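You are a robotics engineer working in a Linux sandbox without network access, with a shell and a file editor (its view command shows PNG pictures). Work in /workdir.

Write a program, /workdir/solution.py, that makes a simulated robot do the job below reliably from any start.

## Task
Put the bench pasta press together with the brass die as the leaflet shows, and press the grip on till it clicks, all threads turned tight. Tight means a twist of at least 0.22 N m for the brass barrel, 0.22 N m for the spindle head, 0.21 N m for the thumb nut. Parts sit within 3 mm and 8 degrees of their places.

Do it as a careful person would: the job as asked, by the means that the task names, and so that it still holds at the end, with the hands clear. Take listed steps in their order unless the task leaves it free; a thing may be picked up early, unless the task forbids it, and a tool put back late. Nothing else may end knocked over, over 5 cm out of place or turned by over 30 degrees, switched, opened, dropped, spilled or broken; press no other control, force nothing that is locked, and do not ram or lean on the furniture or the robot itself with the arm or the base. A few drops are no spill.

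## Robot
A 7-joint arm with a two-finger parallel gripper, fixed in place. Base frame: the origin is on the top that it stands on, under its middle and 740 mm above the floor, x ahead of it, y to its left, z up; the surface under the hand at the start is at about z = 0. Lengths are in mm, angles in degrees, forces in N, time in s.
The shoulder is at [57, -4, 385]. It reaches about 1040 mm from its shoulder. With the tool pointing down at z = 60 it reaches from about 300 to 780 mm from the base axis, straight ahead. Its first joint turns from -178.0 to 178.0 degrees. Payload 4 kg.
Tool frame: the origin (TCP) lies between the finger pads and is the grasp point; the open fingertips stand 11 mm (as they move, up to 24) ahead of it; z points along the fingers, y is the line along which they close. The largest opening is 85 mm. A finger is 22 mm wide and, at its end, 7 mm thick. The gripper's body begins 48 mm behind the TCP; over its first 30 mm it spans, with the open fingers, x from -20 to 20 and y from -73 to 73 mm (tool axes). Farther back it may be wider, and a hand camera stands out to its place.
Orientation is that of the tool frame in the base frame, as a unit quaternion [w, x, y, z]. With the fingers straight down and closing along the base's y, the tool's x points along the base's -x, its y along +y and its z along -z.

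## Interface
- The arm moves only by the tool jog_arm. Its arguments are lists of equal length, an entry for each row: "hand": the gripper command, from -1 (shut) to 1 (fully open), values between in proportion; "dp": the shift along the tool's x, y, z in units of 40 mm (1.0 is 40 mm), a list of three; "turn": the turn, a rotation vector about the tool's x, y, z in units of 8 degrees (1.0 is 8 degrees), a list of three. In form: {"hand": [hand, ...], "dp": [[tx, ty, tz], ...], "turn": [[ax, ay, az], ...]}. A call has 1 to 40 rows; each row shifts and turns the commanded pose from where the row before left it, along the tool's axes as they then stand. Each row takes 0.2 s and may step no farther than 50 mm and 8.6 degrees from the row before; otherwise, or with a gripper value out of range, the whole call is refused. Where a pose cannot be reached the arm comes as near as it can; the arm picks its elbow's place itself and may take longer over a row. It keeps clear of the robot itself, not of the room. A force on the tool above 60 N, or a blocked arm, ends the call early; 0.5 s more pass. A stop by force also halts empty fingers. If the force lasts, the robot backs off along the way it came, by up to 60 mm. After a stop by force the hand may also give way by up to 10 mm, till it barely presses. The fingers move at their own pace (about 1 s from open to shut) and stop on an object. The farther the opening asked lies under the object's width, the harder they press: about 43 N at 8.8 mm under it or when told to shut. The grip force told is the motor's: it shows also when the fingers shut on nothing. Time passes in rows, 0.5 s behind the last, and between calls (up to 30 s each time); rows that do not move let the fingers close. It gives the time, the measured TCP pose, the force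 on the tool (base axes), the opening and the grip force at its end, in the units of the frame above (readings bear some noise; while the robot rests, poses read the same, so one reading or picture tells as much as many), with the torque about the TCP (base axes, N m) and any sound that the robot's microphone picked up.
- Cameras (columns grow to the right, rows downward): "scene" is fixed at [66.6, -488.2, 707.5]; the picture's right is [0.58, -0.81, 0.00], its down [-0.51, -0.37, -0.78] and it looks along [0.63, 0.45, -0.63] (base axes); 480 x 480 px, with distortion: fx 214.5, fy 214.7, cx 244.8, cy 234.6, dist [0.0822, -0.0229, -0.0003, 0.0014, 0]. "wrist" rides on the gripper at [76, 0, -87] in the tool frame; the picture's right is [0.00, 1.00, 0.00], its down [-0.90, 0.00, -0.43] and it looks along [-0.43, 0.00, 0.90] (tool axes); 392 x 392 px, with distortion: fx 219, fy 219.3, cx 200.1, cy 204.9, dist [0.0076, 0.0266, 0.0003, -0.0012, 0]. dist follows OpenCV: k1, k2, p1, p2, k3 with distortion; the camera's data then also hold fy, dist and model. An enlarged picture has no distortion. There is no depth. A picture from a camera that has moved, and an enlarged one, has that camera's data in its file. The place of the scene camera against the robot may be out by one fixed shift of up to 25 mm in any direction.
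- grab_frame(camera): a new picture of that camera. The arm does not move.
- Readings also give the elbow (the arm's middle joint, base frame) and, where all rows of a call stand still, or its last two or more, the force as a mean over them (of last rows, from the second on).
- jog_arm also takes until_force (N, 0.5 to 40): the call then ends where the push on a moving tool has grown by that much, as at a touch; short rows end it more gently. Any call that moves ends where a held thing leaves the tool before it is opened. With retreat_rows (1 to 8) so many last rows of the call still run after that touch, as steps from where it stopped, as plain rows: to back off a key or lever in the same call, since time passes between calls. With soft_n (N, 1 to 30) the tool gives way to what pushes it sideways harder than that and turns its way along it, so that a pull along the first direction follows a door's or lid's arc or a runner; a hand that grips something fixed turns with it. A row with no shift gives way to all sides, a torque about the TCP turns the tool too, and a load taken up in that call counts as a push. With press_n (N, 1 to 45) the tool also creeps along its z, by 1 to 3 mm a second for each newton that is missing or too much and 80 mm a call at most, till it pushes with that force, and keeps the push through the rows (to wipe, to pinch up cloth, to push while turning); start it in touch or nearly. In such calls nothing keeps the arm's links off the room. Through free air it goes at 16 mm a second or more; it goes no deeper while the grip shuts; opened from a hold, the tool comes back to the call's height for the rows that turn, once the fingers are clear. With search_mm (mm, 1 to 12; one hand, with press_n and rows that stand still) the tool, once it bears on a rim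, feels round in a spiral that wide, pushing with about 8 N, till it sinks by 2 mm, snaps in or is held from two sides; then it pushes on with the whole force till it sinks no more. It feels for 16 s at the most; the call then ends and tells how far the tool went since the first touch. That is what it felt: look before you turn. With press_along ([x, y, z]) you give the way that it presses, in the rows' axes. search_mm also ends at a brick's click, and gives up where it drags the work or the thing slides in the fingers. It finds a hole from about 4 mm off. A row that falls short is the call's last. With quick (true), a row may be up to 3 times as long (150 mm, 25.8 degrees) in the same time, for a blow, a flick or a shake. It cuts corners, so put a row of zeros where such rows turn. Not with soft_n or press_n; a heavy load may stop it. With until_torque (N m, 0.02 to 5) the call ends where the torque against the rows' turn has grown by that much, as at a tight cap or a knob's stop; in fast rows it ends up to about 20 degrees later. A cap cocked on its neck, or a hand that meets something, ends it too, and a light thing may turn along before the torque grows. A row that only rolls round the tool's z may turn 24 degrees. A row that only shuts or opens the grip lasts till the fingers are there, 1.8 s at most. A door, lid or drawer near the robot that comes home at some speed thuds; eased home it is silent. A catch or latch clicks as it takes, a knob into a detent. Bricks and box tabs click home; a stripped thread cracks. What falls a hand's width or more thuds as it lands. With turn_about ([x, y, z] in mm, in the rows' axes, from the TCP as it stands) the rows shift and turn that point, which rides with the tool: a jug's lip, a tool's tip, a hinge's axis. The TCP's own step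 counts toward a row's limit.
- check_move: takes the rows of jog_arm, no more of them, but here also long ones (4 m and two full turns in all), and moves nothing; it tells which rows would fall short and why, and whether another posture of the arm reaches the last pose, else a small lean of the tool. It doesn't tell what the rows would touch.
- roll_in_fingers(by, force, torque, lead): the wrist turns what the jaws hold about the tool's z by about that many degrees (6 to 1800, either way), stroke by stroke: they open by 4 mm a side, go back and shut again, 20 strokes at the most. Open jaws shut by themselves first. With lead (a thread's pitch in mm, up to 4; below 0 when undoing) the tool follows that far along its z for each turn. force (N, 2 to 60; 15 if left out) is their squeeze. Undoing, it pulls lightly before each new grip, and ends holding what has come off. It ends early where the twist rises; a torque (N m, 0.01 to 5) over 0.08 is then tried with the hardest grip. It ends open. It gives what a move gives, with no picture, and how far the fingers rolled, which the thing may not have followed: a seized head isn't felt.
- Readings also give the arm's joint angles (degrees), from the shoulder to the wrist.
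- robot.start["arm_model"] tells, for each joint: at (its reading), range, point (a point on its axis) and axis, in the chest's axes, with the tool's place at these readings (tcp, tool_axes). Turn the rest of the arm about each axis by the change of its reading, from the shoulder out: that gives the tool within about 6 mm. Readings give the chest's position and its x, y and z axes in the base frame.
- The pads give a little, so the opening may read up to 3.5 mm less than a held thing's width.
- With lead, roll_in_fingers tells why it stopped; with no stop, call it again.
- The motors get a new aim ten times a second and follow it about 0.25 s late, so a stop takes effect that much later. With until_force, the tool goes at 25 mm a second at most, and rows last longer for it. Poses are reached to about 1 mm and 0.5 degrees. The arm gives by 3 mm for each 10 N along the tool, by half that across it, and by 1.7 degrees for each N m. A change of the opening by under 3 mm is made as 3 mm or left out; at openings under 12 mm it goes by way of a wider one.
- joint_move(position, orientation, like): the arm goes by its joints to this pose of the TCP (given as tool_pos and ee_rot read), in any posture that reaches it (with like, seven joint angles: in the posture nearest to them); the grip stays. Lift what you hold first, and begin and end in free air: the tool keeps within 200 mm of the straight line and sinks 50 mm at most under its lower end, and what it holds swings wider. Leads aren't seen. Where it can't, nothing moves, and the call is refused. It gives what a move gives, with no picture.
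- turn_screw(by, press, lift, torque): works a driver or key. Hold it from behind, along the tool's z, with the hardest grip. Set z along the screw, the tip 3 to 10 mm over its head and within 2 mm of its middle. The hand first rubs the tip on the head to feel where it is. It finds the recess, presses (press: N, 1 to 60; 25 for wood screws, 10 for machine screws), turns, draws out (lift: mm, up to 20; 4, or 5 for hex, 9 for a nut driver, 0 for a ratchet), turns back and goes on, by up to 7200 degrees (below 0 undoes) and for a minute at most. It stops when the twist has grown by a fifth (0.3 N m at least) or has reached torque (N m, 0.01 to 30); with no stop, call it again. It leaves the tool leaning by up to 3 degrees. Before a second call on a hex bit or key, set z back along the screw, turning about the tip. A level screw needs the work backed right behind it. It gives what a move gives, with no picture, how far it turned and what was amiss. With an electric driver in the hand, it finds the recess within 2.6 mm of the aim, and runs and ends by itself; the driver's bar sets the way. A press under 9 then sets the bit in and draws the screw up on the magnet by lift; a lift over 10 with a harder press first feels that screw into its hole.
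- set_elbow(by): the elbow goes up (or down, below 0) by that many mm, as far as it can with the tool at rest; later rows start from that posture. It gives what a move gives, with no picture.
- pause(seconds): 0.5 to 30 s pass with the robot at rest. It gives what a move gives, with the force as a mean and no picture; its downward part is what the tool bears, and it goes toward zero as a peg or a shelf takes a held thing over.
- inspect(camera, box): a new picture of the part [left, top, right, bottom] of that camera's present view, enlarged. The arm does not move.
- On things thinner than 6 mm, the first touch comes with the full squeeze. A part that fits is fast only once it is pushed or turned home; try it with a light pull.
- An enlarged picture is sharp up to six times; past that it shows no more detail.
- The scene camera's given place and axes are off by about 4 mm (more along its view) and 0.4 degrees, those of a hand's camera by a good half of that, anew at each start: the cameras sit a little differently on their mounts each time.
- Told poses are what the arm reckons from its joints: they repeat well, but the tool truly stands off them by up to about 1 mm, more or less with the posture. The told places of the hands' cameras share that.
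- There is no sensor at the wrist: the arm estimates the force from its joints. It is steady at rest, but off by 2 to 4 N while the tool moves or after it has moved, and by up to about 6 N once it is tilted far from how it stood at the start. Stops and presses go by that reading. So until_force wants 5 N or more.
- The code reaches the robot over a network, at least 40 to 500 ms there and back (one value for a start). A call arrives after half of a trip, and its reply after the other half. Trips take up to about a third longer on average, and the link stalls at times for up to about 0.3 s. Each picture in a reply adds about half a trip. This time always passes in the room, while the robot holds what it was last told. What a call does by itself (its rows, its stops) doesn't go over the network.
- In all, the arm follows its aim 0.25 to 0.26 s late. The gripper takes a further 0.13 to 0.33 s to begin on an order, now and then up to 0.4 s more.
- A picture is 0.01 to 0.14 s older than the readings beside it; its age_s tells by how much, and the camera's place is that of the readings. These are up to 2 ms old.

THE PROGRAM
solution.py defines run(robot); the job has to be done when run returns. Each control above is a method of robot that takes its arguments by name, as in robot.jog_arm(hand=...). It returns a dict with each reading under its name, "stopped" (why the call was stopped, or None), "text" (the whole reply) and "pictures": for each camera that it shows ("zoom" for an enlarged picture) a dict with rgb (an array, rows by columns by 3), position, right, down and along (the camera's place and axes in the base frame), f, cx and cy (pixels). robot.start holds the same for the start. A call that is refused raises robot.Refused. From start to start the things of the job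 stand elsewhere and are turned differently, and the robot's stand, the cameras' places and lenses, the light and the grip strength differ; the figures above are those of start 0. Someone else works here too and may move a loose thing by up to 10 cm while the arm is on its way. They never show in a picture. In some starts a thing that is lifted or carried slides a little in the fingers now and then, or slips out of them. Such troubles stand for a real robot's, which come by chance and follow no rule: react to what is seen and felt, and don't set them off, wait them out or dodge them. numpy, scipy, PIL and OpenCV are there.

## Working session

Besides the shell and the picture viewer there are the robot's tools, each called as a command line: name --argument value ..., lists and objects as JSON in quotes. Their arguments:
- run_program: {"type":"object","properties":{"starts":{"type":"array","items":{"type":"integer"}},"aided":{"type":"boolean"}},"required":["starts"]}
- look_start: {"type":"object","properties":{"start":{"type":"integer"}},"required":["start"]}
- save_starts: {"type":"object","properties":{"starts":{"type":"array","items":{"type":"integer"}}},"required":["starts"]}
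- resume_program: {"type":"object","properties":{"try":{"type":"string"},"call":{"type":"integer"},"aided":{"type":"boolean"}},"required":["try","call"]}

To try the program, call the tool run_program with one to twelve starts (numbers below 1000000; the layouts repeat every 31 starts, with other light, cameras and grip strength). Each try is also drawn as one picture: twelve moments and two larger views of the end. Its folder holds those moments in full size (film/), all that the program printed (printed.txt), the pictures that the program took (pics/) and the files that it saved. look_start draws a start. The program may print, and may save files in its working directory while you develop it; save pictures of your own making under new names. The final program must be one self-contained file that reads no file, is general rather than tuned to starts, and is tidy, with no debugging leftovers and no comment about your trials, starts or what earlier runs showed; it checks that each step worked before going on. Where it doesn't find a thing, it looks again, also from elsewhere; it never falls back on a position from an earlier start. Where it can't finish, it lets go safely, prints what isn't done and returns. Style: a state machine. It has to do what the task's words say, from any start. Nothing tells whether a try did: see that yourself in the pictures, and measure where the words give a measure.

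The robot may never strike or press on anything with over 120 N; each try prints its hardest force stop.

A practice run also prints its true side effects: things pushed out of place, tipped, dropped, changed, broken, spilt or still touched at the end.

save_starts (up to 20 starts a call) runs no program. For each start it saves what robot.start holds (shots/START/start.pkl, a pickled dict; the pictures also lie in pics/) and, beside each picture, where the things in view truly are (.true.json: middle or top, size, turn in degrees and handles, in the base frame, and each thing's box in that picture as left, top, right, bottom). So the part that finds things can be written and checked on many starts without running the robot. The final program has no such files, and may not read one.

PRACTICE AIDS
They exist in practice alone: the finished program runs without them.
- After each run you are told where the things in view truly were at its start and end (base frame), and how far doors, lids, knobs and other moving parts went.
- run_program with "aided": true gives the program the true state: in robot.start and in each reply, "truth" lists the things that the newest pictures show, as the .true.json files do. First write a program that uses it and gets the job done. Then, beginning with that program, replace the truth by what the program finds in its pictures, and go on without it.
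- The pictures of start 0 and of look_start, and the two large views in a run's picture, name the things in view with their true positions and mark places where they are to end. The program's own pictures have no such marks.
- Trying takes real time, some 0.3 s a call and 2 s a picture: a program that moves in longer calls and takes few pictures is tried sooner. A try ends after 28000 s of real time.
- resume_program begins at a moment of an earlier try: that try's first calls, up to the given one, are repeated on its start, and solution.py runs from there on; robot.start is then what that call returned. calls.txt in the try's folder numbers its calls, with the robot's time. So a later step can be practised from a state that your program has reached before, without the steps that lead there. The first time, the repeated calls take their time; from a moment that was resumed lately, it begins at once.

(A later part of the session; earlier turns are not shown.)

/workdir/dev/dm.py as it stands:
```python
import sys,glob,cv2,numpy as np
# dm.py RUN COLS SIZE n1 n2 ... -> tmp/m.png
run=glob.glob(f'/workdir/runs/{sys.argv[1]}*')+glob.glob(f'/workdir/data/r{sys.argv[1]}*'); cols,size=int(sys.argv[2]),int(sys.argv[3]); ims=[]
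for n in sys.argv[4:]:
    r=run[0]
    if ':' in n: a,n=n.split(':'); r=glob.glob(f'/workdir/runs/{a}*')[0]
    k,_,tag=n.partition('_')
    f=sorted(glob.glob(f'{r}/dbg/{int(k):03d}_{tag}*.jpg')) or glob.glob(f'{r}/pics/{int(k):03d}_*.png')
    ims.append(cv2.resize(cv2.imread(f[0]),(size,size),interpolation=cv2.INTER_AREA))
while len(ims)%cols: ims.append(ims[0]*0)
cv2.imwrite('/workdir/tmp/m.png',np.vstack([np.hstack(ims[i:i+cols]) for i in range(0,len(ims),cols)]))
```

```bash
cd /workdir; cat runs/032_start36/log.txt | cut -c1-220 | awk '/call 12[0-9]/{p=1} p' | head -50; echo .....;  grep -v '^>>' runs/032_start38/log.txt | cut -c1-200 | awk '/call 2[6-9][0-9]/{p=1} p' | head -50
```

```text
===== CHECK 2 t 332.2 call 121
>> 122 joint_move {} 0 334.2 [389.4, 300.6, 352.1] [0.4, -1.3, -1.3] -0.09 68.3 [66, 23, 35, 91, -14, 70, 74] {}
>> 123 joint_move {} 0 338.5 [463.5, 257.8, 208.6] [1.8, 0.3, -1.1] -0.16 68.3 [11, 62, -2, 64, -30, 95, 146] {}
>> 124 joint_move {} 0 339.5 [463.9, 257.9, 158.2] [1.1, 0.5, 0.0] -0.08 68.3 [11, 66, -3, 63, -30, 91, 148] {}
check 125 brass barrel score 0.8 len 947 [ 0.2  0.1 -0.5] 0.4 -0.0
===== LOCATE 2 t 339.5 call 125
>> 126 joint_move {} 0 342.2 [418.5, 195.0, 194.2] [1.1, 1.2, -1.4] -0.06 68.3 [16, 41, 1, 96, -20, 63, 147] {}
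spot 128 [339.3 241.1  15. ] ('piston', array([339.3, 241. ,  21. ]), 0.78, 210)
spot 129 [454.7 259.2  15. ] None
rest? [([446.0, 279.0], 0.06, 398), ([441.0, 259.0], 0.06, 451), ([466.0, 268.0], 0.08, 248)]
>> 132 joint_move {} 0 346.4 [429.3, 188.9, 64.7] [0.6, 0.7, 0.5] -0.08 68.3 [-6, 75, -25, 72, -6, 76, 144] {}
refine 131 piston score 0.79 len 1086 [339.3 241.   21. ] 0
refine 133 piston score 0.79 len 1086 [339.3 241.   21. ] 0
===== TAKE 2 t 346.4 call 133
plan MOUNT 3.7 w 18 open 40.0 lean 40 pitch 40 [ 2.  -7.6 49.4] 1.1
>> 134 jog_arm {} 3 352.1 [429.1, 189.1, 64.9] [0.4, 0.8, 0.5] -0.09 40.5 [-6, 75, -25, 72, -6, 76, 144] {}
>> 135 joint_move {} 0 362.2 [350.4, 199.0, 281.5] [1.9, -0.3, -0.4] -0.03 40.5 [12, 22, 14, 123, -51, 62, -37] {}
>> 136 joint_move {} 0 364.8 [350.8, 199.5, 91.2] [1.2, -0.4, 0.1] -0.11 40.5 [4, 52, 4, 126, -76, 43, -1] {}
confirm 137 piston score 0.85 len 508 [-0.1  0.1 -0.5] [ 0.1 -0.5 -0. ] 0.83
>> 138 jog_arm {} 1 365.9 [347.7, 209.8, 78.7] [1.2, -2.0, -0.2] -0.08 40.5 [4, 54, 2, 126, -79, 41, 2] {}
>> 139 jog_arm {'until_force': 10} 8 368.0 [340.6, 233.9, 49.6] [1.5, -2.8, 0.1] -0.22 40.5 [6, 59, -1, 126, -88, 39, 8] {}
>> 140 jog_arm {} 3 369.8 [340.6, 233.8, 49.7] [1.5, -2.9, 0.2] -0.21 18.0 [6, 59, -1, 126, -88, 39, 8] {}
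>> 141 jog_arm {} 1 370.6 [341.1, 233.7, 59.2] [0.5, -0.4, -2.8] -0.26 18.0 [6, 58, -1, 126, -87, 39, 6] {}
>> 142 jog_arm {} 5 372.2 [321.4, 252.7, 112.8] [1.4, -1.2, -2.6] -0.26 18.0 [9, 48, -2, 131, -85, 38, -1] {}
held 143 piston score 0.75 len 0 [0.75, 0.75, 0.75, 0.75] 4 [0.9 0.5] [319.4 259.6  62.9]
===== MOUNT 2 t 372.2 call 143
SETBACK there is no free way for the arm
===== RECOVER 2 t 372.2 call 143
>> 144 pause {'seconds': 2} 0 375.9 [321.8, 252.4, 113.3] [1.0, -0.8, -2.7] -0.24 18.0 [9, 48, -2, 131, -85, 38, -1] {}
===== MOUNT 2 t 375.9 call 144
SETBACK there is no free way for the arm
===== RECOVER 2 t 375.9 call 144
>> 145 pause {'seconds': 2} 0 379.1 [321.8, 252.4, 113.3] [1.0, -1.0, -2.7] -0.24 18.0 [9, 48, -2, 131, -85, 38, -1] {}
===== MOUNT 2 t 379.1 call 145
SETBACK there is no free way for the arm
===== RECOVER 2 t 379.1 call 145
>> 146 pause {'seconds': 2} 0 382.3 [321.8, 252.4, 113.3] [1.1, -1.1, -2.8] -0.23 18.0 [9, 48, -2, 131, -85, 38, -1] {}
===== PARK 2 t 382.3 call 146
SETBACK there is no free way for the arm
===== RECOVER 2 t 382.3 call 146
>> 147 pause {'seconds': 2} 0 385.5 [321.8, 252.4, 113.3] [1.2, -1.0, -2.6] -0.23 18.0 [9, 48, -2, 131, -85, 38, -1] {}
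===== MOUNT 2 t 385.5 call 147
SETBACK there is no free way for the arm
===== RECOVER 2 t 385.5 call 147
>> 148 pause {'seconds': 2} 0 388.7 [321.8, 252.4, 113.3] [1.1, -1.1, -2.7] -0.24 18.0 [9, 48, -2, 131, -85, 38, -1] {}
===== MOUNT 2 t 388.7 call 148
SETBACK there is no free way for the arm
===== RECOVER 2 t 388.7 call 148
>> 149 pause {'seconds': 2} 0 391.9 [321.8, 252.4, 113.3] [1.0, -1.1, -2.7] -0.25 18.0 [9, 48, -2, 131, -85, 38, -1] {}
===== PARK 2 t 391.9 call 149
.....
===== CHECK 5 t 706.9 call 265
check 267 crank arm score 0.91 len 600 [0.8 0.7 0.7] 9.1 -0.6
===== LOCATE 5 t 710.7 call 267
spot 272 [234.3 104.7  15. ] ('thumb nut', array([235. , 104.4,   9.5]), 0.84, 78)
spot 273 [136.6  96.2  15. ] None
refine 274 thumb nut score 0.73 len 348 [234.9 104.2   9.5] 0
refine 278 thumb nut score 0.73 len 348 [234.9 104.2   9.5] 0
===== TAKE 5 t 726.3 call 278
plan MOUNT 2.0 w 27.6 open 49.6 lean 30 pitch 30 [ 7.8  0.  27.9] 1.3
confirm 287 thumb nut score 0.92 len 120 [ 0.   0.1 -2.2] [0.2 0.2 0. ] 0.81
SETBACK the thumb nut has left the fingers
===== RECOVER 5 t 760.6 call 292
===== CHECK 5 t 765.0 call 294
check 298 crank arm score 0.84 len 541 [0.4 0.1 1.1] 8.1 0.3
===== SURVEY 5 t 771.5 call 298
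spot 301 [628.4 332.5  15. ] ('blue die', array([628.8, 332.4,   9. ]), 0.73, 140)
spot 302 [305.  122.7  15. ] ('thumb nut', array([302.8, 122.5,   9.5]), 0.77, 96)
spot 303 [ 400.3 -167.7   15. ] ('wooden grip', array([ 402.9, -167.7,   12.8]), 0.96, 96)
===== LOCATE 5 t 793.2 call 307
spot 310 [302.  124.3  15. ] ('thumb nut', array([303.3, 123.3,   9.5]), 0.75, 90)
refine 311 thumb nut score 0.65 len 514 [303.5 123.3   9.5] 180
refine 313 thumb nut score 0.65 len 514 [303.5 123.3   9.5] 180
===== TAKE 5 t 805.4 call 313
SETBACK the thumb nut can't be reached
===== RECOVER 5 t 805.4 call 313
===== LOCATE 5 t 812.6 call 314
spot 317 [302.1 124.4  15. ] ('thumb nut', array([303.5, 123.1,   9.5]), 0.71, 81)
refine 318 thumb nut score 0.65 len 512 [303.6 123.3   9.5] 180
refine 320 thumb nut score 0.65 len 512 [303.6 123.3   9.5] 180
===== TAKE 5 t 819.2 call 320
SETBACK the thumb nut can't be reached
===== RECOVER 5 t 819.2 call 320
===== LOCATE 5 t 826.3 call 321
spot 324 [302.3 124.2  15. ] ('thumb nut', array([303.3, 122.8,   9.5]), 0.75, 90)
refine 325 thumb nut score 0.62 len 513 [303.6 123.1   9.5] 180
refine 327 thumb nut score 0.62 len 513 [303.6 123.1   9.5] 180
===== TAKE 5 t 833.1 call 327
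SETBACK the thumb nut can't be reached
===== RECOVER 5 t 833.1 call 327
===== LOCATE 5 t 840.6 call 328
spot 331 [302.2 124.2  15. ] ('thumb nut', array([303.3, 123.3,   9.5]), 0.74, 88)
refine 332 thumb nut score 0.63 len 513 [303.5 123.4   9.5] 180
refine 334 thumb nut score 0.63 len 513 [303.5 123.4   9.5] 180
===== TAKE 5 t 847.4 call 334
SETBACK the thumb nut can't be reached
===== RECOVER 5 t 847.4 call 334
===== LOCATE 5 t 853.8 call 335
spot 338 [302.1 124.2  15. ] ('thumb nut', array([303.1, 123.2,   9.5]), 0.74, 89)
refine 339 thumb nut score 0.65 len 513 [303.4 123.3   9.5] 180
refine 341 thumb nut score 0.65 len 513 [303.4 123.3   9.5] 180
```

```bash
cd /workdir; python dev/dm.py 032_start35 4 392 79_stack 101_refine 103_refine 117_confirm 032_start38:287_confirm 032_start38:311_refine 032_start38:313_refine 032_start35:351_refine; grep '^>> \(11[7-9]\|12[0-3]\) ' runs/032_start35/log.txt | cut -c1-330;  grep '^>> \(28[0-9]\|29[0-3]\) ' runs/032_start38/log.txt | cut -c1-330; cat dev/t_restore.py; cat dev/dv.py
```

```text
>> 118 jog_arm {} 1 209.2 [386.6, -213.3, 99.1] [-1.2, -0.5, -0.2] -0.13 77.3 [-54, 46, -30, 117, 47, 30, 139] {}
>> 119 jog_arm {'until_force': 10} 8 211.4 [386.7, -213.6, 60.8] [-1.5, -0.4, -1.4] -0.02 77.3 [-50, 50, -25, 117, 52, 24, 135] {}
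>> 120 jog_arm {} 3 213.5 [387.0, -213.6, 61.8] [-2.8, 0.3, 3.3] 0.07 58.3 [-51, 50, -25, 117, 52, 24, 135] {}
>> 121 jog_arm {} 3 215.6 [387.0, -213.6, 61.7] [-1.9, -0.4, -1.3] -0.11 77.3 [-51, 50, -25, 117, 52, 24, 135] {}
>> 122 jog_arm {} 3 216.9 [386.9, -213.5, 115.9] [-2.3, -0.3, -1.0] -0.11 77.3 [-56, 44, -33, 116, 45, 33, 141] {}
>> 123 pause {'seconds': 2} 0 219.6 [386.9, -213.5, 115.8] [-2.2, -0.3, -0.9] -0.09 77.3 [-56, 44, -33, 116, 45, 33, 141] {}
>> 280 joint_move {} 0 732.6 [286.4, 15.3, 334.2] [-0.9, 0.9, -1.9] 0.1 49.6 [-1, 30, 40, 113, 150, -97, -4] {}
>> 281 joint_move {} 0 735.3 [425.0, 156.3, 558.3] [-0.4, -0.3, -1.4] -0.1 49.6 [2, 10, 2, 75, 150, -98, -2] {}
>> 282 joint_move {} 0 739.2 [710.6, 123.3, 814.8] [0.6, 5.2, -2.2] -0.68 49.6 [-5, 10, 0, 75, 100, -37, 49] {}
>> 283 joint_move {} 0 743.1 [702.9, -224.3, 768.5] [-0.8, 1.9, -0.3] -0.73 49.6 [-14, 10, -4, 75, 51, 25, 100] {}
>> 284 joint_move {} 0 747.0 [475.1, -125.5, 520.8] [-1.1, -2.4, -1.8] -0.01 49.6 [-20, 10, -4, 75, 2, 86, 151] {}
>> 285 joint_move {} 0 749.7 [270.2, 103.8, 355.5] [-1.3, -1.6, -1.8] -0.18 49.6 [-17, 21, -43, 105, 1, 86, 152] {}
>> 286 joint_move {} 0 752.9 [269.7, 104.2, 75.3] [-1.0, -1.8, -0.8] -0.24 49.6 [-2, 54, -24, 119, 16, 41, 146] {}
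>> 288 jog_arm {} 1 754.0 [262.1, 104.1, 61.4] [0.1, -0.5, -3.1] 0.15 49.6 [-1, 56, -24, 120, 17, 38, 146] {}
>> 289 jog_arm {'until_force': 10} 8 756.2 [242.4, 103.7, 27.5] [-1.4, -0.4, -1.1] 0.09 49.6 [1, 61, -21, 122, 20, 30, 144] {}
>> 290 jog_arm {} 3 758.3 [242.7, 103.6, 27.7] [-1.2, -1.0, -0.1] 0.05 28.0 [1, 61, -21, 122, 20, 30, 144] {}
>> 291 jog_arm {} 1 759.1 [242.8, 104.4, 38.0] [-0.9, -0.4, -1.0] -0.26 28.0 [1, 59, -22, 122, 19, 32, 143] {}
>> 292 jog_arm {} 5 760.6 [242.4, 104.0, 97.9] [0.1, -1.1, -1.7] -0.05 15.6 [-2, 50, -26, 124, 15, 39, 145] {'stopped': 'stopped in row 5: the held thing left the tool; the commanded pose is now the measured one'}
>> 293 pause {'seconds': 2} 0 763.2 [242.6, 103.8, 97.8] [-0.1, -0.7, -1.7] -0.06 15.6 [-2, 50, -26, 124, 15, 39, 145] {}
import glob
def restore(robot,run,n):
    SH={s.name:s for s in globals().values() if isinstance(s,Shape)}
    d=(glob.glob(f'/workdir/data/r{run}/dbg')+glob.glob(f'/workdir/runs/{run}_*/dbg'))[0]
    first=pickle.load(open(d+'/000_ck_FIND_STAND.pkl','rb')); c=pickle.load(open(glob.glob(f'{d}/{n:03d}_ck_*.pkl')[0],'rb'))
    robot.start=first['start']; j=Job(robot); a=j.arm; b=j.bench; COUNT[0]=n; JOB[:]=[j]
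    a.call('pause',seconds=.5)
    for k in ('fixtures','mounted','loose'): setattr(b,k,{SH[s]:Thing(SH[s],p) for s,p in c[k].items()})
    b.upset={SH[s] for s in c['upset']}; j.secured={SH[s] for s in c['secured']}
    j.held=c['held'] and Thing(SH[c['held'][0]],c['held'][1])
    for k,v in c['job'].items(): setattr(j,k,v)
    for k,v in c['arm'].items(): setattr(a,k,v)
    return j,State[c['state']]
import sys,glob,json,time,pickle; sys.path[:0]=['/workdir','/workdir/dev']
from pic import load,mont
from lib import *
np.set_printoptions(precision=2,suppress=True,linewidth=160)
def mkview(P,corr=np.eye(4)):
    if isinstance(P,str): P=load(P)
    rgb=P['rgb']
    if 'dist' in P:
        K=np.array([[P['f'],0,P['cx']-.5],[0,P['fy'],P['cy']-.5],[0,0,1]]); K2=K.copy(); K2[1,1]=P['f']; rgb=cv2.undistort(rgb,K,np.array(P['dist']),None,K2)
    R=Rot.from_matrix(np.column_stack([P['right'],P['down'],P['along']])).as_matrix()
    return View(rgb,P['f'],(P['cx']-.5,P['cy']-.5),pose(P['position'],R)@corr)
def draw(v,things,s=1.2,sp=5,text=None,gamma=.8):
    im=cv2.resize((255*(v.rgb[...,::-1]/255.)**gamma).astype('u1'),None,fx=s,fy=s,interpolation=cv2.INTER_CUBIC)
    for g in things:
        g=g if isinstance(g,list) else [g]
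        _,px,_=v.trace(g,sp/v.scale(g[-1].middle))
        for p in ((px+.5)*s-.5): cv2.circle(im,tuple(np.round(p*8).astype(int)),6,(0,255,0),-1,cv2.LINE_AA,3)
    if text: cv2.putText(im,text,(3,14),0,.45,(0,255,255),1)
    return im
```

View /workdir/tmp/m.png

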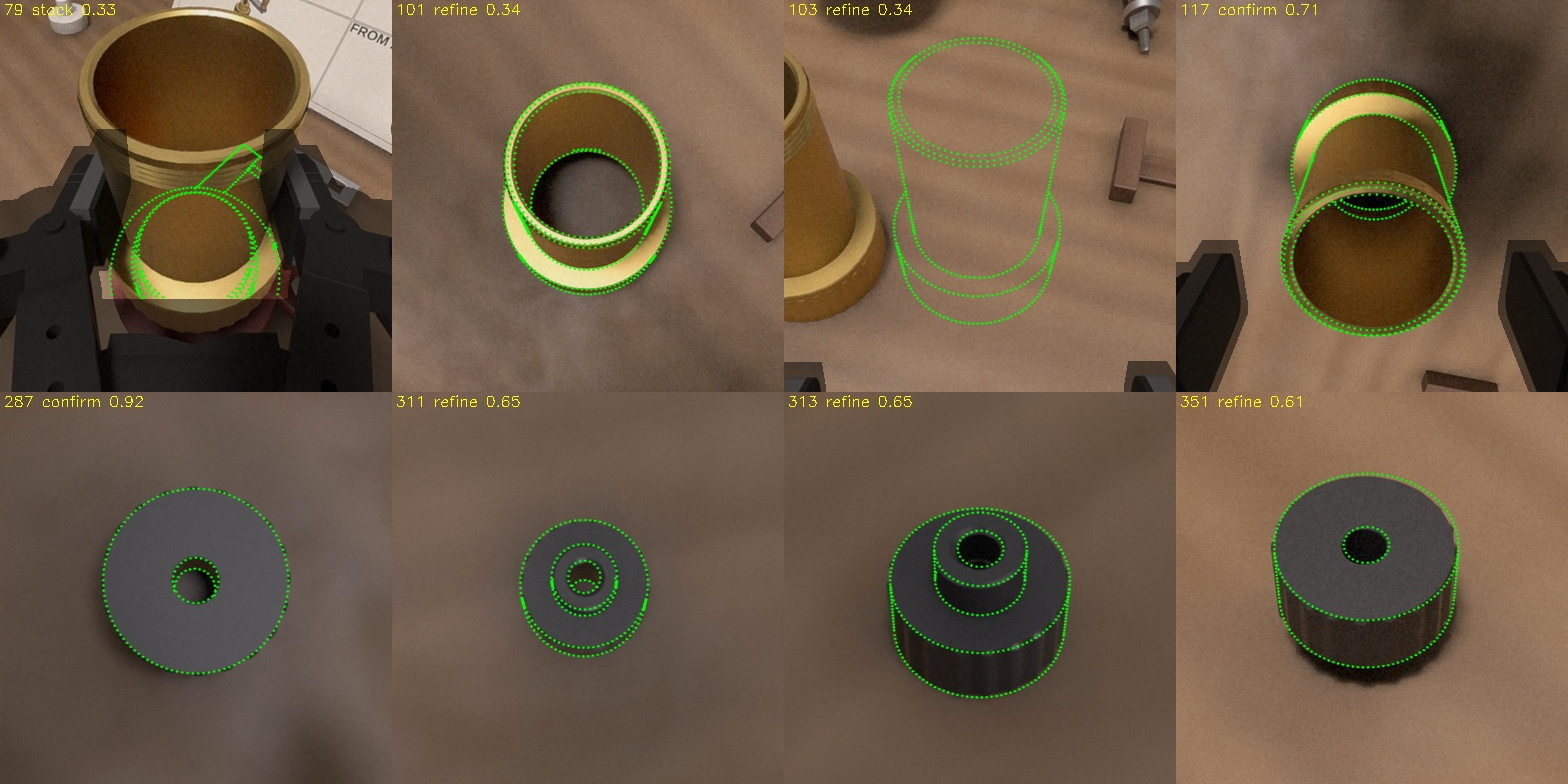

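```bash
cd /workdir; for s in 33 34 35 37 38 39 40 41 42; do echo "== $s"; grep -v '^>>' runs/032_start$s/log.txt | grep '^square\|^preset\|^crank' | cut -c1-200; n=$(grep -n '^preset' runs/032_start$s/log.txt | tail -1 | cut -d: -f1); sed -n "$n,+16p" runs/032_start$s/log.txt | grep '^>>' | grep -v joint_move| head -9 | cut -c1-190; done
```

```text
== 33
square [[81, -14], [59, -12], [39, 2], [11, 36], [11, 38], [74, 76], [81, 76], [81, 76], [80, 76]] stand 0.2
preset 14.048698233214807
square [[84, -15], [38, -1], [36, 5], [13, 37], [13, 39], [85, 75], [85, 75], [85, 75], [84, 75]] stand 0.2
crank 503 crank arm score 0.92 len 496 -15.7
>> 361 jog_arm {} 3 704.2 [390.7, 248.6, 312.5] [-0.9, -0.5, 1.5] -0.02 55.0 [49, 32, 1, 85, 16, 82, 36] {}
>> 364 jog_arm {'until_force': 12} 20 711.4 [390.6, 250.3, 226.3] [1.1, 0.8, 1.2] 0.12 55.0 [35, 28, -2, 108, 2, 45, 67] {}
>> 365 jog_arm {} 3 713.1 [390.0, 250.2, 226.1] [-1.3, 0.0, 2.2] 0.09 40.0 [35, 27, -2, 108, 2, 45, 67] {}
>> 366 jog_arm {'until_force': 14} 3 714.3 [390.9, 249.6, 230.0] [0.6, 1.2, -3.8] -0.17 40.0 [35, 27, -2, 108, 2, 46, 68] {}
>> 367 jog_arm {} 3 715.5 [390.5, 250.2, 229.7] [-0.1, -0.1, -4.3] -0.1 40.0 [32, 27, -6, 107, 4, 46, 79] {}
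>> 368 jog_arm {'until_force': 8} 4 716.9 [390.3, 250.4, 226.3] [-2.5, -1.2, 1.9] -0.05 40.0 [33, 28, -6, 108, 5, 45, 78] {}
>> 369 jog_arm {} 3 718.5 [390.2, 250.2, 225.2] [-0.2, 0.1, -0.1] -0.07 55.7 [32, 28, -6, 108, 4, 45, 79] {}
>> 370 roll_in_fingers {'by': 170.0, 'force': 25, 'lead': 2, 'torque': 0.42} 0 728.2 [389.5, 249.9, 224.0] [0.1, -0.8, 0.6] -0.16 60.5 [54, 28, 25, 109, -16, 46, -71] {'fingers rolled': '170
>> 374 roll_in_fingers {'by': 170.0, 'force': 25, 'lead': 2, 'torque': 0.42} 0 748.1 [389.6, 250.2, 222.6] [-0.6, 1.3, -0.2] 0.09 60.2 [54, 28, 23, 109, -15, 46, -72] {'fingers rolled': '170
== 34
square [[20, 10], [76, 35], [75, 36], [75, 36], [75, 36], [75, 36], [75, 36], [12, 84], [10, 87]] stand 0.3
preset -35.060604595350775
square [[94, 1], [95, 1], [95, 1], [95, 1], [27, 29], [19, 34], [94, 90], [94, 90], [94, 90]] stand 0.3
crank 382 crank arm score 0.93 len 494 -0.7
>> 228 jog_arm {} 3 515.5 [439.1, 249.8, 312.6] [0.9, 0.7, -0.4] -0.19 55.2 [21, 35, 1, 80, -20, 82, -44] {}
>> 232 jog_arm {'until_force': 12} 20 530.9 [440.0, 249.7, 226.0] [0.2, -0.8, 1.7] 0.09 55.2 [12, 36, -33, 99, 24, 52, 101] {}
>> 233 jog_arm {} 3 532.9 [439.9, 249.8, 226.0] [0.6, -0.4, 1.6] 0.06 40.0 [12, 36, -33, 99, 24, 52, 101] {}
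>> 234 jog_arm {'until_force': 14} 3 534.3 [439.4, 249.3, 229.6] [0.0, -0.8, -5.3] -0.05 40.0 [11, 36, -33, 99, 23, 52, 101] {}
>> 235 jog_arm {} 6 536.3 [440.2, 249.1, 229.7] [-0.4, 0.9, -6.6] -0.27 40.0 [17, 34, -24, 99, 17, 51, 72] {}
>> 236 jog_arm {'until_force': 8} 4 537.9 [440.3, 250.0, 226.3] [0.2, 1.8, 1.3] 0.04 40.0 [17, 34, -24, 99, 17, 50, 72] {}
>> 237 jog_arm {} 3 539.7 [440.1, 249.5, 224.9] [-0.6, -0.1, -0.2] -0.07 55.7 [17, 34, -24, 99, 17, 50, 72] {}
>> 238 roll_in_fingers {'by': 170.0, 'force': 25, 'lead': 2, 'torque': 0.42} 0 549.7 [440.0, 249.9, 224.0] [-0.2, -0.9, 1.2] -0.01 60.5 [45, 32, 17, 101, -12, 49, -72] {'fingers rolled': '17
>> 243 roll_in_fingers {'by': 170.0, 'force': 25, 'lead': 2, 'torque': 0.42} 0 570.8 [439.9, 250.3, 223.3] [0.5, -0.6, -0.9] 0.03 59.9 [45, 32, 17, 101, -12, 49, -72] {'fingers rolled': '170
== 35
square [[54, 24], [81, 29], [81, 30], [82, 30], [82, 30], [82, 30], [82, 30], [14, 84], [18, 89]] stand -44.6
preset 15.308778541244706
square [[46, 3], [82, 30], [83, 30], [82, 31], [81, 31], [81, 31], [81, 31], [26, 60], [26, 62]] stand -44.6
>> 249 jog_arm {} 3 537.2 [487.5, -65.1, 312.3] [-0.8, 0.5, -0.5] 0.09 55.2 [5, 32, 0, 87, 21, 77, 47] {}
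>> 252 jog_arm {'until_force': 12} 20 544.2 [488.5, -63.7, 225.8] [-1.5, 1.0, 0.6] 0.02 55.2 [-9, 29, -1, 104, 1, 47, 68] {}
>> 253 jog_arm {} 3 546.1 [488.2, -64.0, 226.1] [-3.3, 0.5, 0.3] 0.0 40.1 [-10, 29, -1, 104, 1, 46, 68] {}
>> 254 jog_arm {'until_force': 14} 3 547.4 [487.7, -63.9, 230.0] [-1.5, 0.5, -6.7] -0.02 40.1 [-10, 29, -1, 104, 1, 47, 68] {}
>> 255 jog_arm {} 3 548.8 [488.3, -63.5, 229.7] [-0.7, 0.2, -4.4] -0.04 40.1 [-12, 29, -5, 104, 4, 47, 80] {}
>> 256 jog_arm {'until_force': 8} 4 550.2 [488.5, -64.3, 226.3] [-2.8, 0.6, 4.1] 0.1 40.1 [-12, 29, -5, 104, 4, 46, 80] {}
>> 257 jog_arm {} 3 552.1 [488.4, -64.1, 225.2] [-0.7, 0.6, 1.2] 0.04 55.7 [-12, 30, -5, 104, 4, 46, 80] {}
>> 258 roll_in_fingers {'by': 170.0, 'force': 25, 'lead': 2, 'torque': 0.42} 0 562.0 [488.0, -63.1, 224.5] [-0.3, 0.7, 0.2] -0.06 60.5 [14, 32, 32, 106, -22, 49, -66] {'fingers rolled': '170
>> 262 roll_in_fingers {'by': 170.0, 'force': 25, 'lead': 2, 'torque': 0.42} 0 581.8 [488.2, -63.6, 224.0] [-1.4, 0.1, 0.0] -0.11 58.3 [14, 32, 32, 105, -22, 49, -65] {'fingers rolled': '170
== 37
square [[9, -10], [91, 44], [92, 44], [92, 44], [92, 45], [93, 45], [93, 45], [93, 45], [91, 45]] stand 0.2
preset -44.65953167223097
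square [[94, -1], [93, -1], [94, 0], [93, 0], [18, 32], [12, 42], [94, 89], [94, 89], [94, 89]] stand 0.2
crank 376 crank arm score 0.93 len 476 -0.4
>> 210 jog_arm {} 3 532.0 [340.5, 299.2, 312.3] [2.9, -0.1, -1.1] -0.52 55.1 [56, 34, -1, 83, 14, 85, 29] {}
>> 214 jog_arm {'until_force': 12} 20 543.7 [340.2, 300.0, 226.2] [1.0, -0.9, -0.4] -0.11 55.1 [70, 29, 33, 110, -21, 47, 109] {}
>> 215 jog_arm {} 3 545.8 [340.0, 300.1, 226.0] [0.6, -1.1, -0.2] -0.08 40.0 [70, 29, 33, 110, -21, 47, 109] {}
>> 216 jog_arm {'until_force': 14} 3 547.2 [339.7, 299.7, 229.6] [-0.5, -2.1, -3.7] -0.12 40.0 [70, 29, 33, 109, -21, 48, 109] {}
>> 217 jog_arm {} 8 549.8 [341.1, 300.2, 229.6] [1.5, -0.7, -2.1] -0.1 40.0 [78, 32, 46, 110, -30, 51, 73] {}
>> 218 jog_arm {'until_force': 8} 4 551.4 [340.1, 300.2, 226.2] [-0.4, -3.6, 3.4] -0.13 40.0 [78, 32, 46, 110, -30, 50, 73] {}
>> 219 jog_arm {} 3 553.3 [340.5, 300.4, 225.1] [1.3, -2.0, 1.8] -0.13 55.5 [78, 32, 46, 110, -30, 50, 73] {}
>> 220 roll_in_fingers {'by': 170.0, 'force': 25, 'lead': 2, 'torque': 0.42} 0 563.0 [340.2, 300.1, 223.5] [2.4, 0.1, 0.6] 0.0 60.3 [84, 36, 56, 110, -37, 54, -90] {'fingers rolled': '170.0'
>> 222 roll_in_fingers {'by': 170.0, 'force': 25, 'lead': 2, 'torque': 0.42} 0 581.8 [339.8, 300.9, 222.8] [2.2, -0.8, -0.7] -0.04 60.3 [83, 35, 53, 110, -36, 52, -92] {'fingers rolled': '17
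== 38
square [[19, 9], [83, 31], [83, 31], [83, 31], [84, 31], [84, 31], [82, 32], [15, 60], [13, 67]] stand -135.0
preset 13.815412635364169
square [[72, 27], [72, 28], [73, 28], [72, 29], [73, 29], [72, 29], [70, 30], [5, 79], [71, 117]] stand -135.0
>> 189 jog_arm {} 3 467.8 [502.4, -7.5, 245.5] [0.0, 1.1, -2.5] 0.23 55.2 [-30, 46, -1, 93, -43, 76, 144] {}
>> 194 jog_arm {'until_force': 12} 20 478.9 [501.8, 77.4, 226.2] [-1.0, -1.4, -0.8] 0.09 55.2 [9, 31, -1, 101, 1, 48, 81] {}
>> 195 jog_arm {} 3 480.7 [502.2, 77.5, 226.3] [-0.6, -0.7, -0.4] 0.15 40.0 [9, 31, -1, 101, 1, 48, 81] {}
>> 196 jog_arm {'until_force': 14} 3 481.9 [502.4, 77.5, 229.8] [-1.1, 1.1, -7.0] -0.08 40.0 [9, 30, -1, 101, 1, 48, 81] {}
>> 197 jog_arm {} 3 483.1 [502.2, 77.6, 229.5] [-1.2, -1.4, -5.5] -0.07 40.0 [6, 31, -5, 101, 4, 48, 92] {}
>> 198 jog_arm {'until_force': 8} 4 484.7 [502.5, 77.4, 226.2] [-2.2, -1.0, 0.8] -0.08 40.0 [6, 31, -5, 101, 4, 48, 92] {}
>> 199 jog_arm {} 3 486.3 [502.7, 77.5, 225.2] [-1.6, -0.7, -0.8] -0.06 55.6 [6, 31, -5, 101, 4, 48, 92] {}
>> 200 roll_in_fingers {'by': 170.0, 'force': 25, 'lead': 2, 'torque': 0.42} 0 495.9 [501.9, 78.4, 224.2] [0.0, 0.8, -1.8] -0.11 60.8 [29, 33, 28, 102, -19, 50, -57] {'fingers rolled': '170.
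>> 204 roll_in_fingers {'by': 170.0, 'force': 25, 'lead': 2, 'torque': 0.42} 0 515.6 [501.7, 78.7, 223.2] [-0.9, 0.2, -1.2] -0.11 58.8 [29, 33, 28, 102, -20, 50, -57] {'fingers rolled': '170
== 39
square [[87, 22], [87, 22], [89, 23], [89, 23], [89, 23], [88, 23], [11, 65], [10, 68], [9, 77]] stand 0.2
preset -22.47634289910598
square [[88, 0], [87, 0], [87, 0], [86, 1], [10, 48], [16, 58], [87, 90], [88, 90], [88, 90]] stand 0.2
crank 329 crank arm score 0.91 len 496 0.1
>> 187 jog_arm {} 3 453.2 [389.9, 301.2, 312.7] [-0.4, 1.1, 1.9] 0.05 54.7 [25, 25, 0, 99, -29, 62, -70] {}
>> 191 jog_arm {'until_force': 12} 20 469.1 [390.8, 300.6, 225.8] [-2.3, -0.2, 0.1] -0.05 54.7 [41, 31, -1, 101, 1, 48, 100] {}
>> 192 jog_arm {} 3 470.9 [390.4, 300.1, 225.9] [-3.4, -2.2, 0.8] -0.04 40.0 [41, 31, -1, 101, 1, 48, 100] {}
>> 193 jog_arm {'until_force': 14} 3 472.2 [391.3, 300.6, 230.2] [-0.7, 0.8, -4.0] -0.15 40.0 [41, 31, -1, 101, 1, 49, 100] {}
>> 194 jog_arm {} 4 473.6 [390.9, 300.8, 230.0] [-1.6, -1.0, -4.5] -0.14 40.0 [45, 30, 4, 102, -3, 48, 80] {}
>> 195 jog_arm {'until_force': 8} 4 474.9 [390.2, 299.8, 226.9] [-0.8, -2.1, -2.3] -0.12 40.0 [45, 31, 4, 101, -3, 49, 81] {'stopped': 'stopped in row 3: the force on the tool changed by as 
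>> 196 jog_arm {} 3 476.7 [390.9, 300.5, 228.1] [-2.1, -0.8, 0.8] -0.03 55.7 [45, 30, 4, 102, -3, 48, 80] {}
>> 197 roll_in_fingers {'by': 170.0, 'force': 25, 'lead': 2, 'torque': 0.42} 0 486.5 [389.7, 300.4, 227.0] [-1.0, -0.7, 1.3] -0.1 60.5 [62, 32, 30, 103, -20, 50, -73] {'fingers rolled': '170
>> 200 roll_in_fingers {'by': 170.0, 'force': 25, 'lead': 2, 'torque': 0.42} 0 505.7 [389.6, 300.7, 226.2] [-1.5, 0.2, -0.6] -0.06 60.0 [61, 32, 28, 102, -20, 50, -74] {'fingers rolled': '17
== 40
square [[82, 15], [82, 15], [82, 16], [83, 16], [82, 16], [82, 17], [3, 70], [82, 104], [82, 105]] stand 0.1
preset -15.797603597396147
square [[94, 0], [94, 0], [94, 1], [94, 1], [10, 50], [16, 57], [94, 90], [94, 90], [94, 90]] stand 0.1
crank 356 crank arm score 0.92 len 496 -1.1
>> 207 jog_arm {} 3 547.4 [390.0, 300.7, 312.4] [-1.3, -0.3, -0.1] -0.02 54.7 [29, 32, 2, 86, -22, 77, -50] {}
>> 211 jog_arm {'until_force': 12} 20 562.8 [390.3, 300.4, 226.0] [-0.4, 0.3, 1.1] -0.03 54.7 [42, 31, -1, 102, 0, 48, 93] {}
>> 212 jog_arm {} 3 564.8 [390.0, 300.0, 226.4] [-2.1, -1.1, 1.6] -0.01 40.0 [42, 31, -1, 102, 0, 48, 93] {}
>> 213 jog_arm {'until_force': 14} 3 566.2 [391.0, 299.9, 230.3] [-1.7, -0.4, -4.4] 0.01 40.0 [42, 30, -1, 102, 0, 48, 93] {}
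>> 214 jog_arm {} 3 567.7 [390.7, 300.4, 229.3] [-0.2, 0.4, -5.3] -0.08 40.0 [44, 30, 3, 101, -2, 48, 80] {}
>> 215 jog_arm {'until_force': 8} 4 569.3 [389.8, 300.2, 226.9] [-4.3, -1.4, 3.1] -0.05 40.0 [44, 30, 3, 102, -2, 48, 80] {}
>> 216 jog_arm {} 3 571.8 [389.8, 300.2, 226.9] [-0.9, 0.0, -0.5] -0.02 55.7 [44, 30, 3, 102, -2, 48, 80] {}
>> 217 roll_in_fingers {'by': 170.0, 'force': 25, 'lead': 2, 'torque': 0.42} 0 581.5 [390.2, 299.6, 225.6] [-1.3, 1.2, 1.5] -0.05 60.8 [62, 32, 29, 103, -20, 50, -74] {'fingers rolled': '170
>> 221 roll_in_fingers {'by': 170.0, 'force': 25, 'lead': 2, 'torque': 0.42} 0 602.5 [390.5, 299.4, 224.2] [-0.7, 0.7, -0.7] -0.04 60.2 [61, 32, 29, 103, -20, 50, -73] {'fingers rolled': '17
== 41
square [[33, -24], [59, 42], [90, 49], [89, 49], [89, 49], [88, 49], [89, 49], [89, 50], [88, 50]] stand 0.0
preset 41.28790311527493
square [[87, -17], [87, -17], [17, 15], [22, 43], [24, 44], [88, 72], [89, 72], [89, 73], [88, 73]] stand 0.0
crank 351 crank arm score 0.8 len 499 -17.4
>> 207 jog_arm {} 3 475.8 [389.9, 298.1, 312.5] [0.2, 0.7, 1.1] 0.06 55.1 [52, 37, -2, 77, 16, 87, 33] {}
>> 210 jog_arm {'until_force': 12} 20 483.2 [389.6, 299.1, 225.6] [-0.6, 0.2, 1.1] 0.12 55.1 [41, 31, -2, 102, 1, 48, 66] {}
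>> 211 jog_arm {} 3 485.1 [390.0, 299.3, 225.9] [1.6, 1.1, 1.0] 0.11 40.0 [41, 30, -2, 102, 1, 48, 66] {}
>> 212 jog_arm {'until_force': 14} 3 486.3 [389.4, 299.0, 228.9] [-0.5, 0.5, -4.8] 0.07 40.0 [41, 30, -2, 102, 1, 48, 66] {}
>> 213 jog_arm {} 7 488.3 [389.7, 299.3, 229.5] [-0.4, -1.0, -5.4] 0.16 40.0 [33, 31, -14, 101, 9, 49, 99] {}
>> 214 jog_arm {'until_force': 8} 4 489.8 [390.3, 299.5, 226.0] [-1.3, -1.5, 3.2] 0.18 40.0 [33, 32, -13, 102, 10, 48, 99] {}
>> 215 jog_arm {} 3 491.4 [390.2, 299.5, 225.2] [-0.3, -1.1, 1.5] 0.2 55.5 [33, 32, -13, 102, 10, 48, 99] {}
>> 216 roll_in_fingers {'by': 170.0, 'force': 25, 'lead': 2, 'torque': 0.42} 0 501.4 [390.0, 299.7, 224.1] [-0.5, -0.4, 0.6] 0.16 60.3 [54, 31, 17, 102, -12, 48, -51] {'fingers rolled': '170
>> 220 roll_in_fingers {'by': 170.0, 'force': 25, 'lead': 2, 'torque': 0.42} 0 520.9 [389.7, 299.9, 222.8] [-0.9, -1.0, 0.4] 0.17 59.9 [53, 31, 16, 102, -11, 48, -52] {'fingers rolled': '170
== 42
square [[91, -14], [91, -14], [13, 28], [13, 39], [15, 42], [91, 75], [92, 75], [92, 75], [91, 75]] stand -89.6
preset 15.109037080150017
square [[82, -16], [83, -16], [82, -16], [30, 36], [83, 72], [83, 73], [83, 73], [83, 73], [83, 73]] stand -89.6
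crank 500 crank arm score 0.96 len 350 -18.2
>> 314 jog_arm {} 3 771.0 [250.8, -338.2, 312.3] [-1.9, 1.2, -1.9] 0.06 55.1 [-67, 33, 1, 85, -10, 86, -19] {}
>> 317 jog_arm {'until_force': 12} 20 782.5 [250.5, -338.6, 225.6] [-0.2, 0.0, 2.6] 0.23 55.1 [-61, 25, 0, 113, 0, 43, 76] {}
>> 318 jog_arm {} 3 784.6 [251.1, -339.3, 226.0] [-0.2, -1.3, 2.3] 0.17 40.0 [-61, 25, 0, 113, 0, 43, 76] {}
>> 319 jog_arm {'until_force': 14} 3 786.0 [250.4, -338.4, 229.3] [-0.5, 0.1, -4.2] -0.02 40.0 [-61, 24, 0, 112, 0, 44, 76] {}
>> 320 jog_arm {} 3 787.6 [250.7, -339.4, 229.9] [-1.0, -0.2, -3.4] 0.12 40.0 [-64, 24, -4, 112, 3, 43, 89] {}
>> 321 jog_arm {'until_force': 8} 4 789.3 [250.9, -338.8, 226.0] [-1.2, 1.1, 4.3] 0.1 40.0 [-64, 25, -4, 112, 3, 43, 89] {}
>> 322 jog_arm {} 3 791.2 [250.9, -339.0, 225.0] [-0.8, 0.4, 3.0] 0.04 55.4 [-64, 25, -4, 113, 3, 42, 89] {}
>> 323 roll_in_fingers {'by': 170.0, 'force': 25, 'lead': 2, 'torque': 0.42} 0 801.2 [249.9, -340.0, 223.9] [-0.6, -0.9, 1.0] 0.03 60.8 [-31, 29, 42, 114, -26, 47, -52] {'fingers rolled': '1
>> 328 roll_in_fingers {'by': 170.0, 'force': 25, 'lead': 2, 'torque': 0.42} 0 822.4 [250.0, -339.4, 223.3] [-0.7, 1.1, -0.4] 0.18 58.3 [-31, 29, 42, 114, -26, 47, -52] {'fingers rolled': '1
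```

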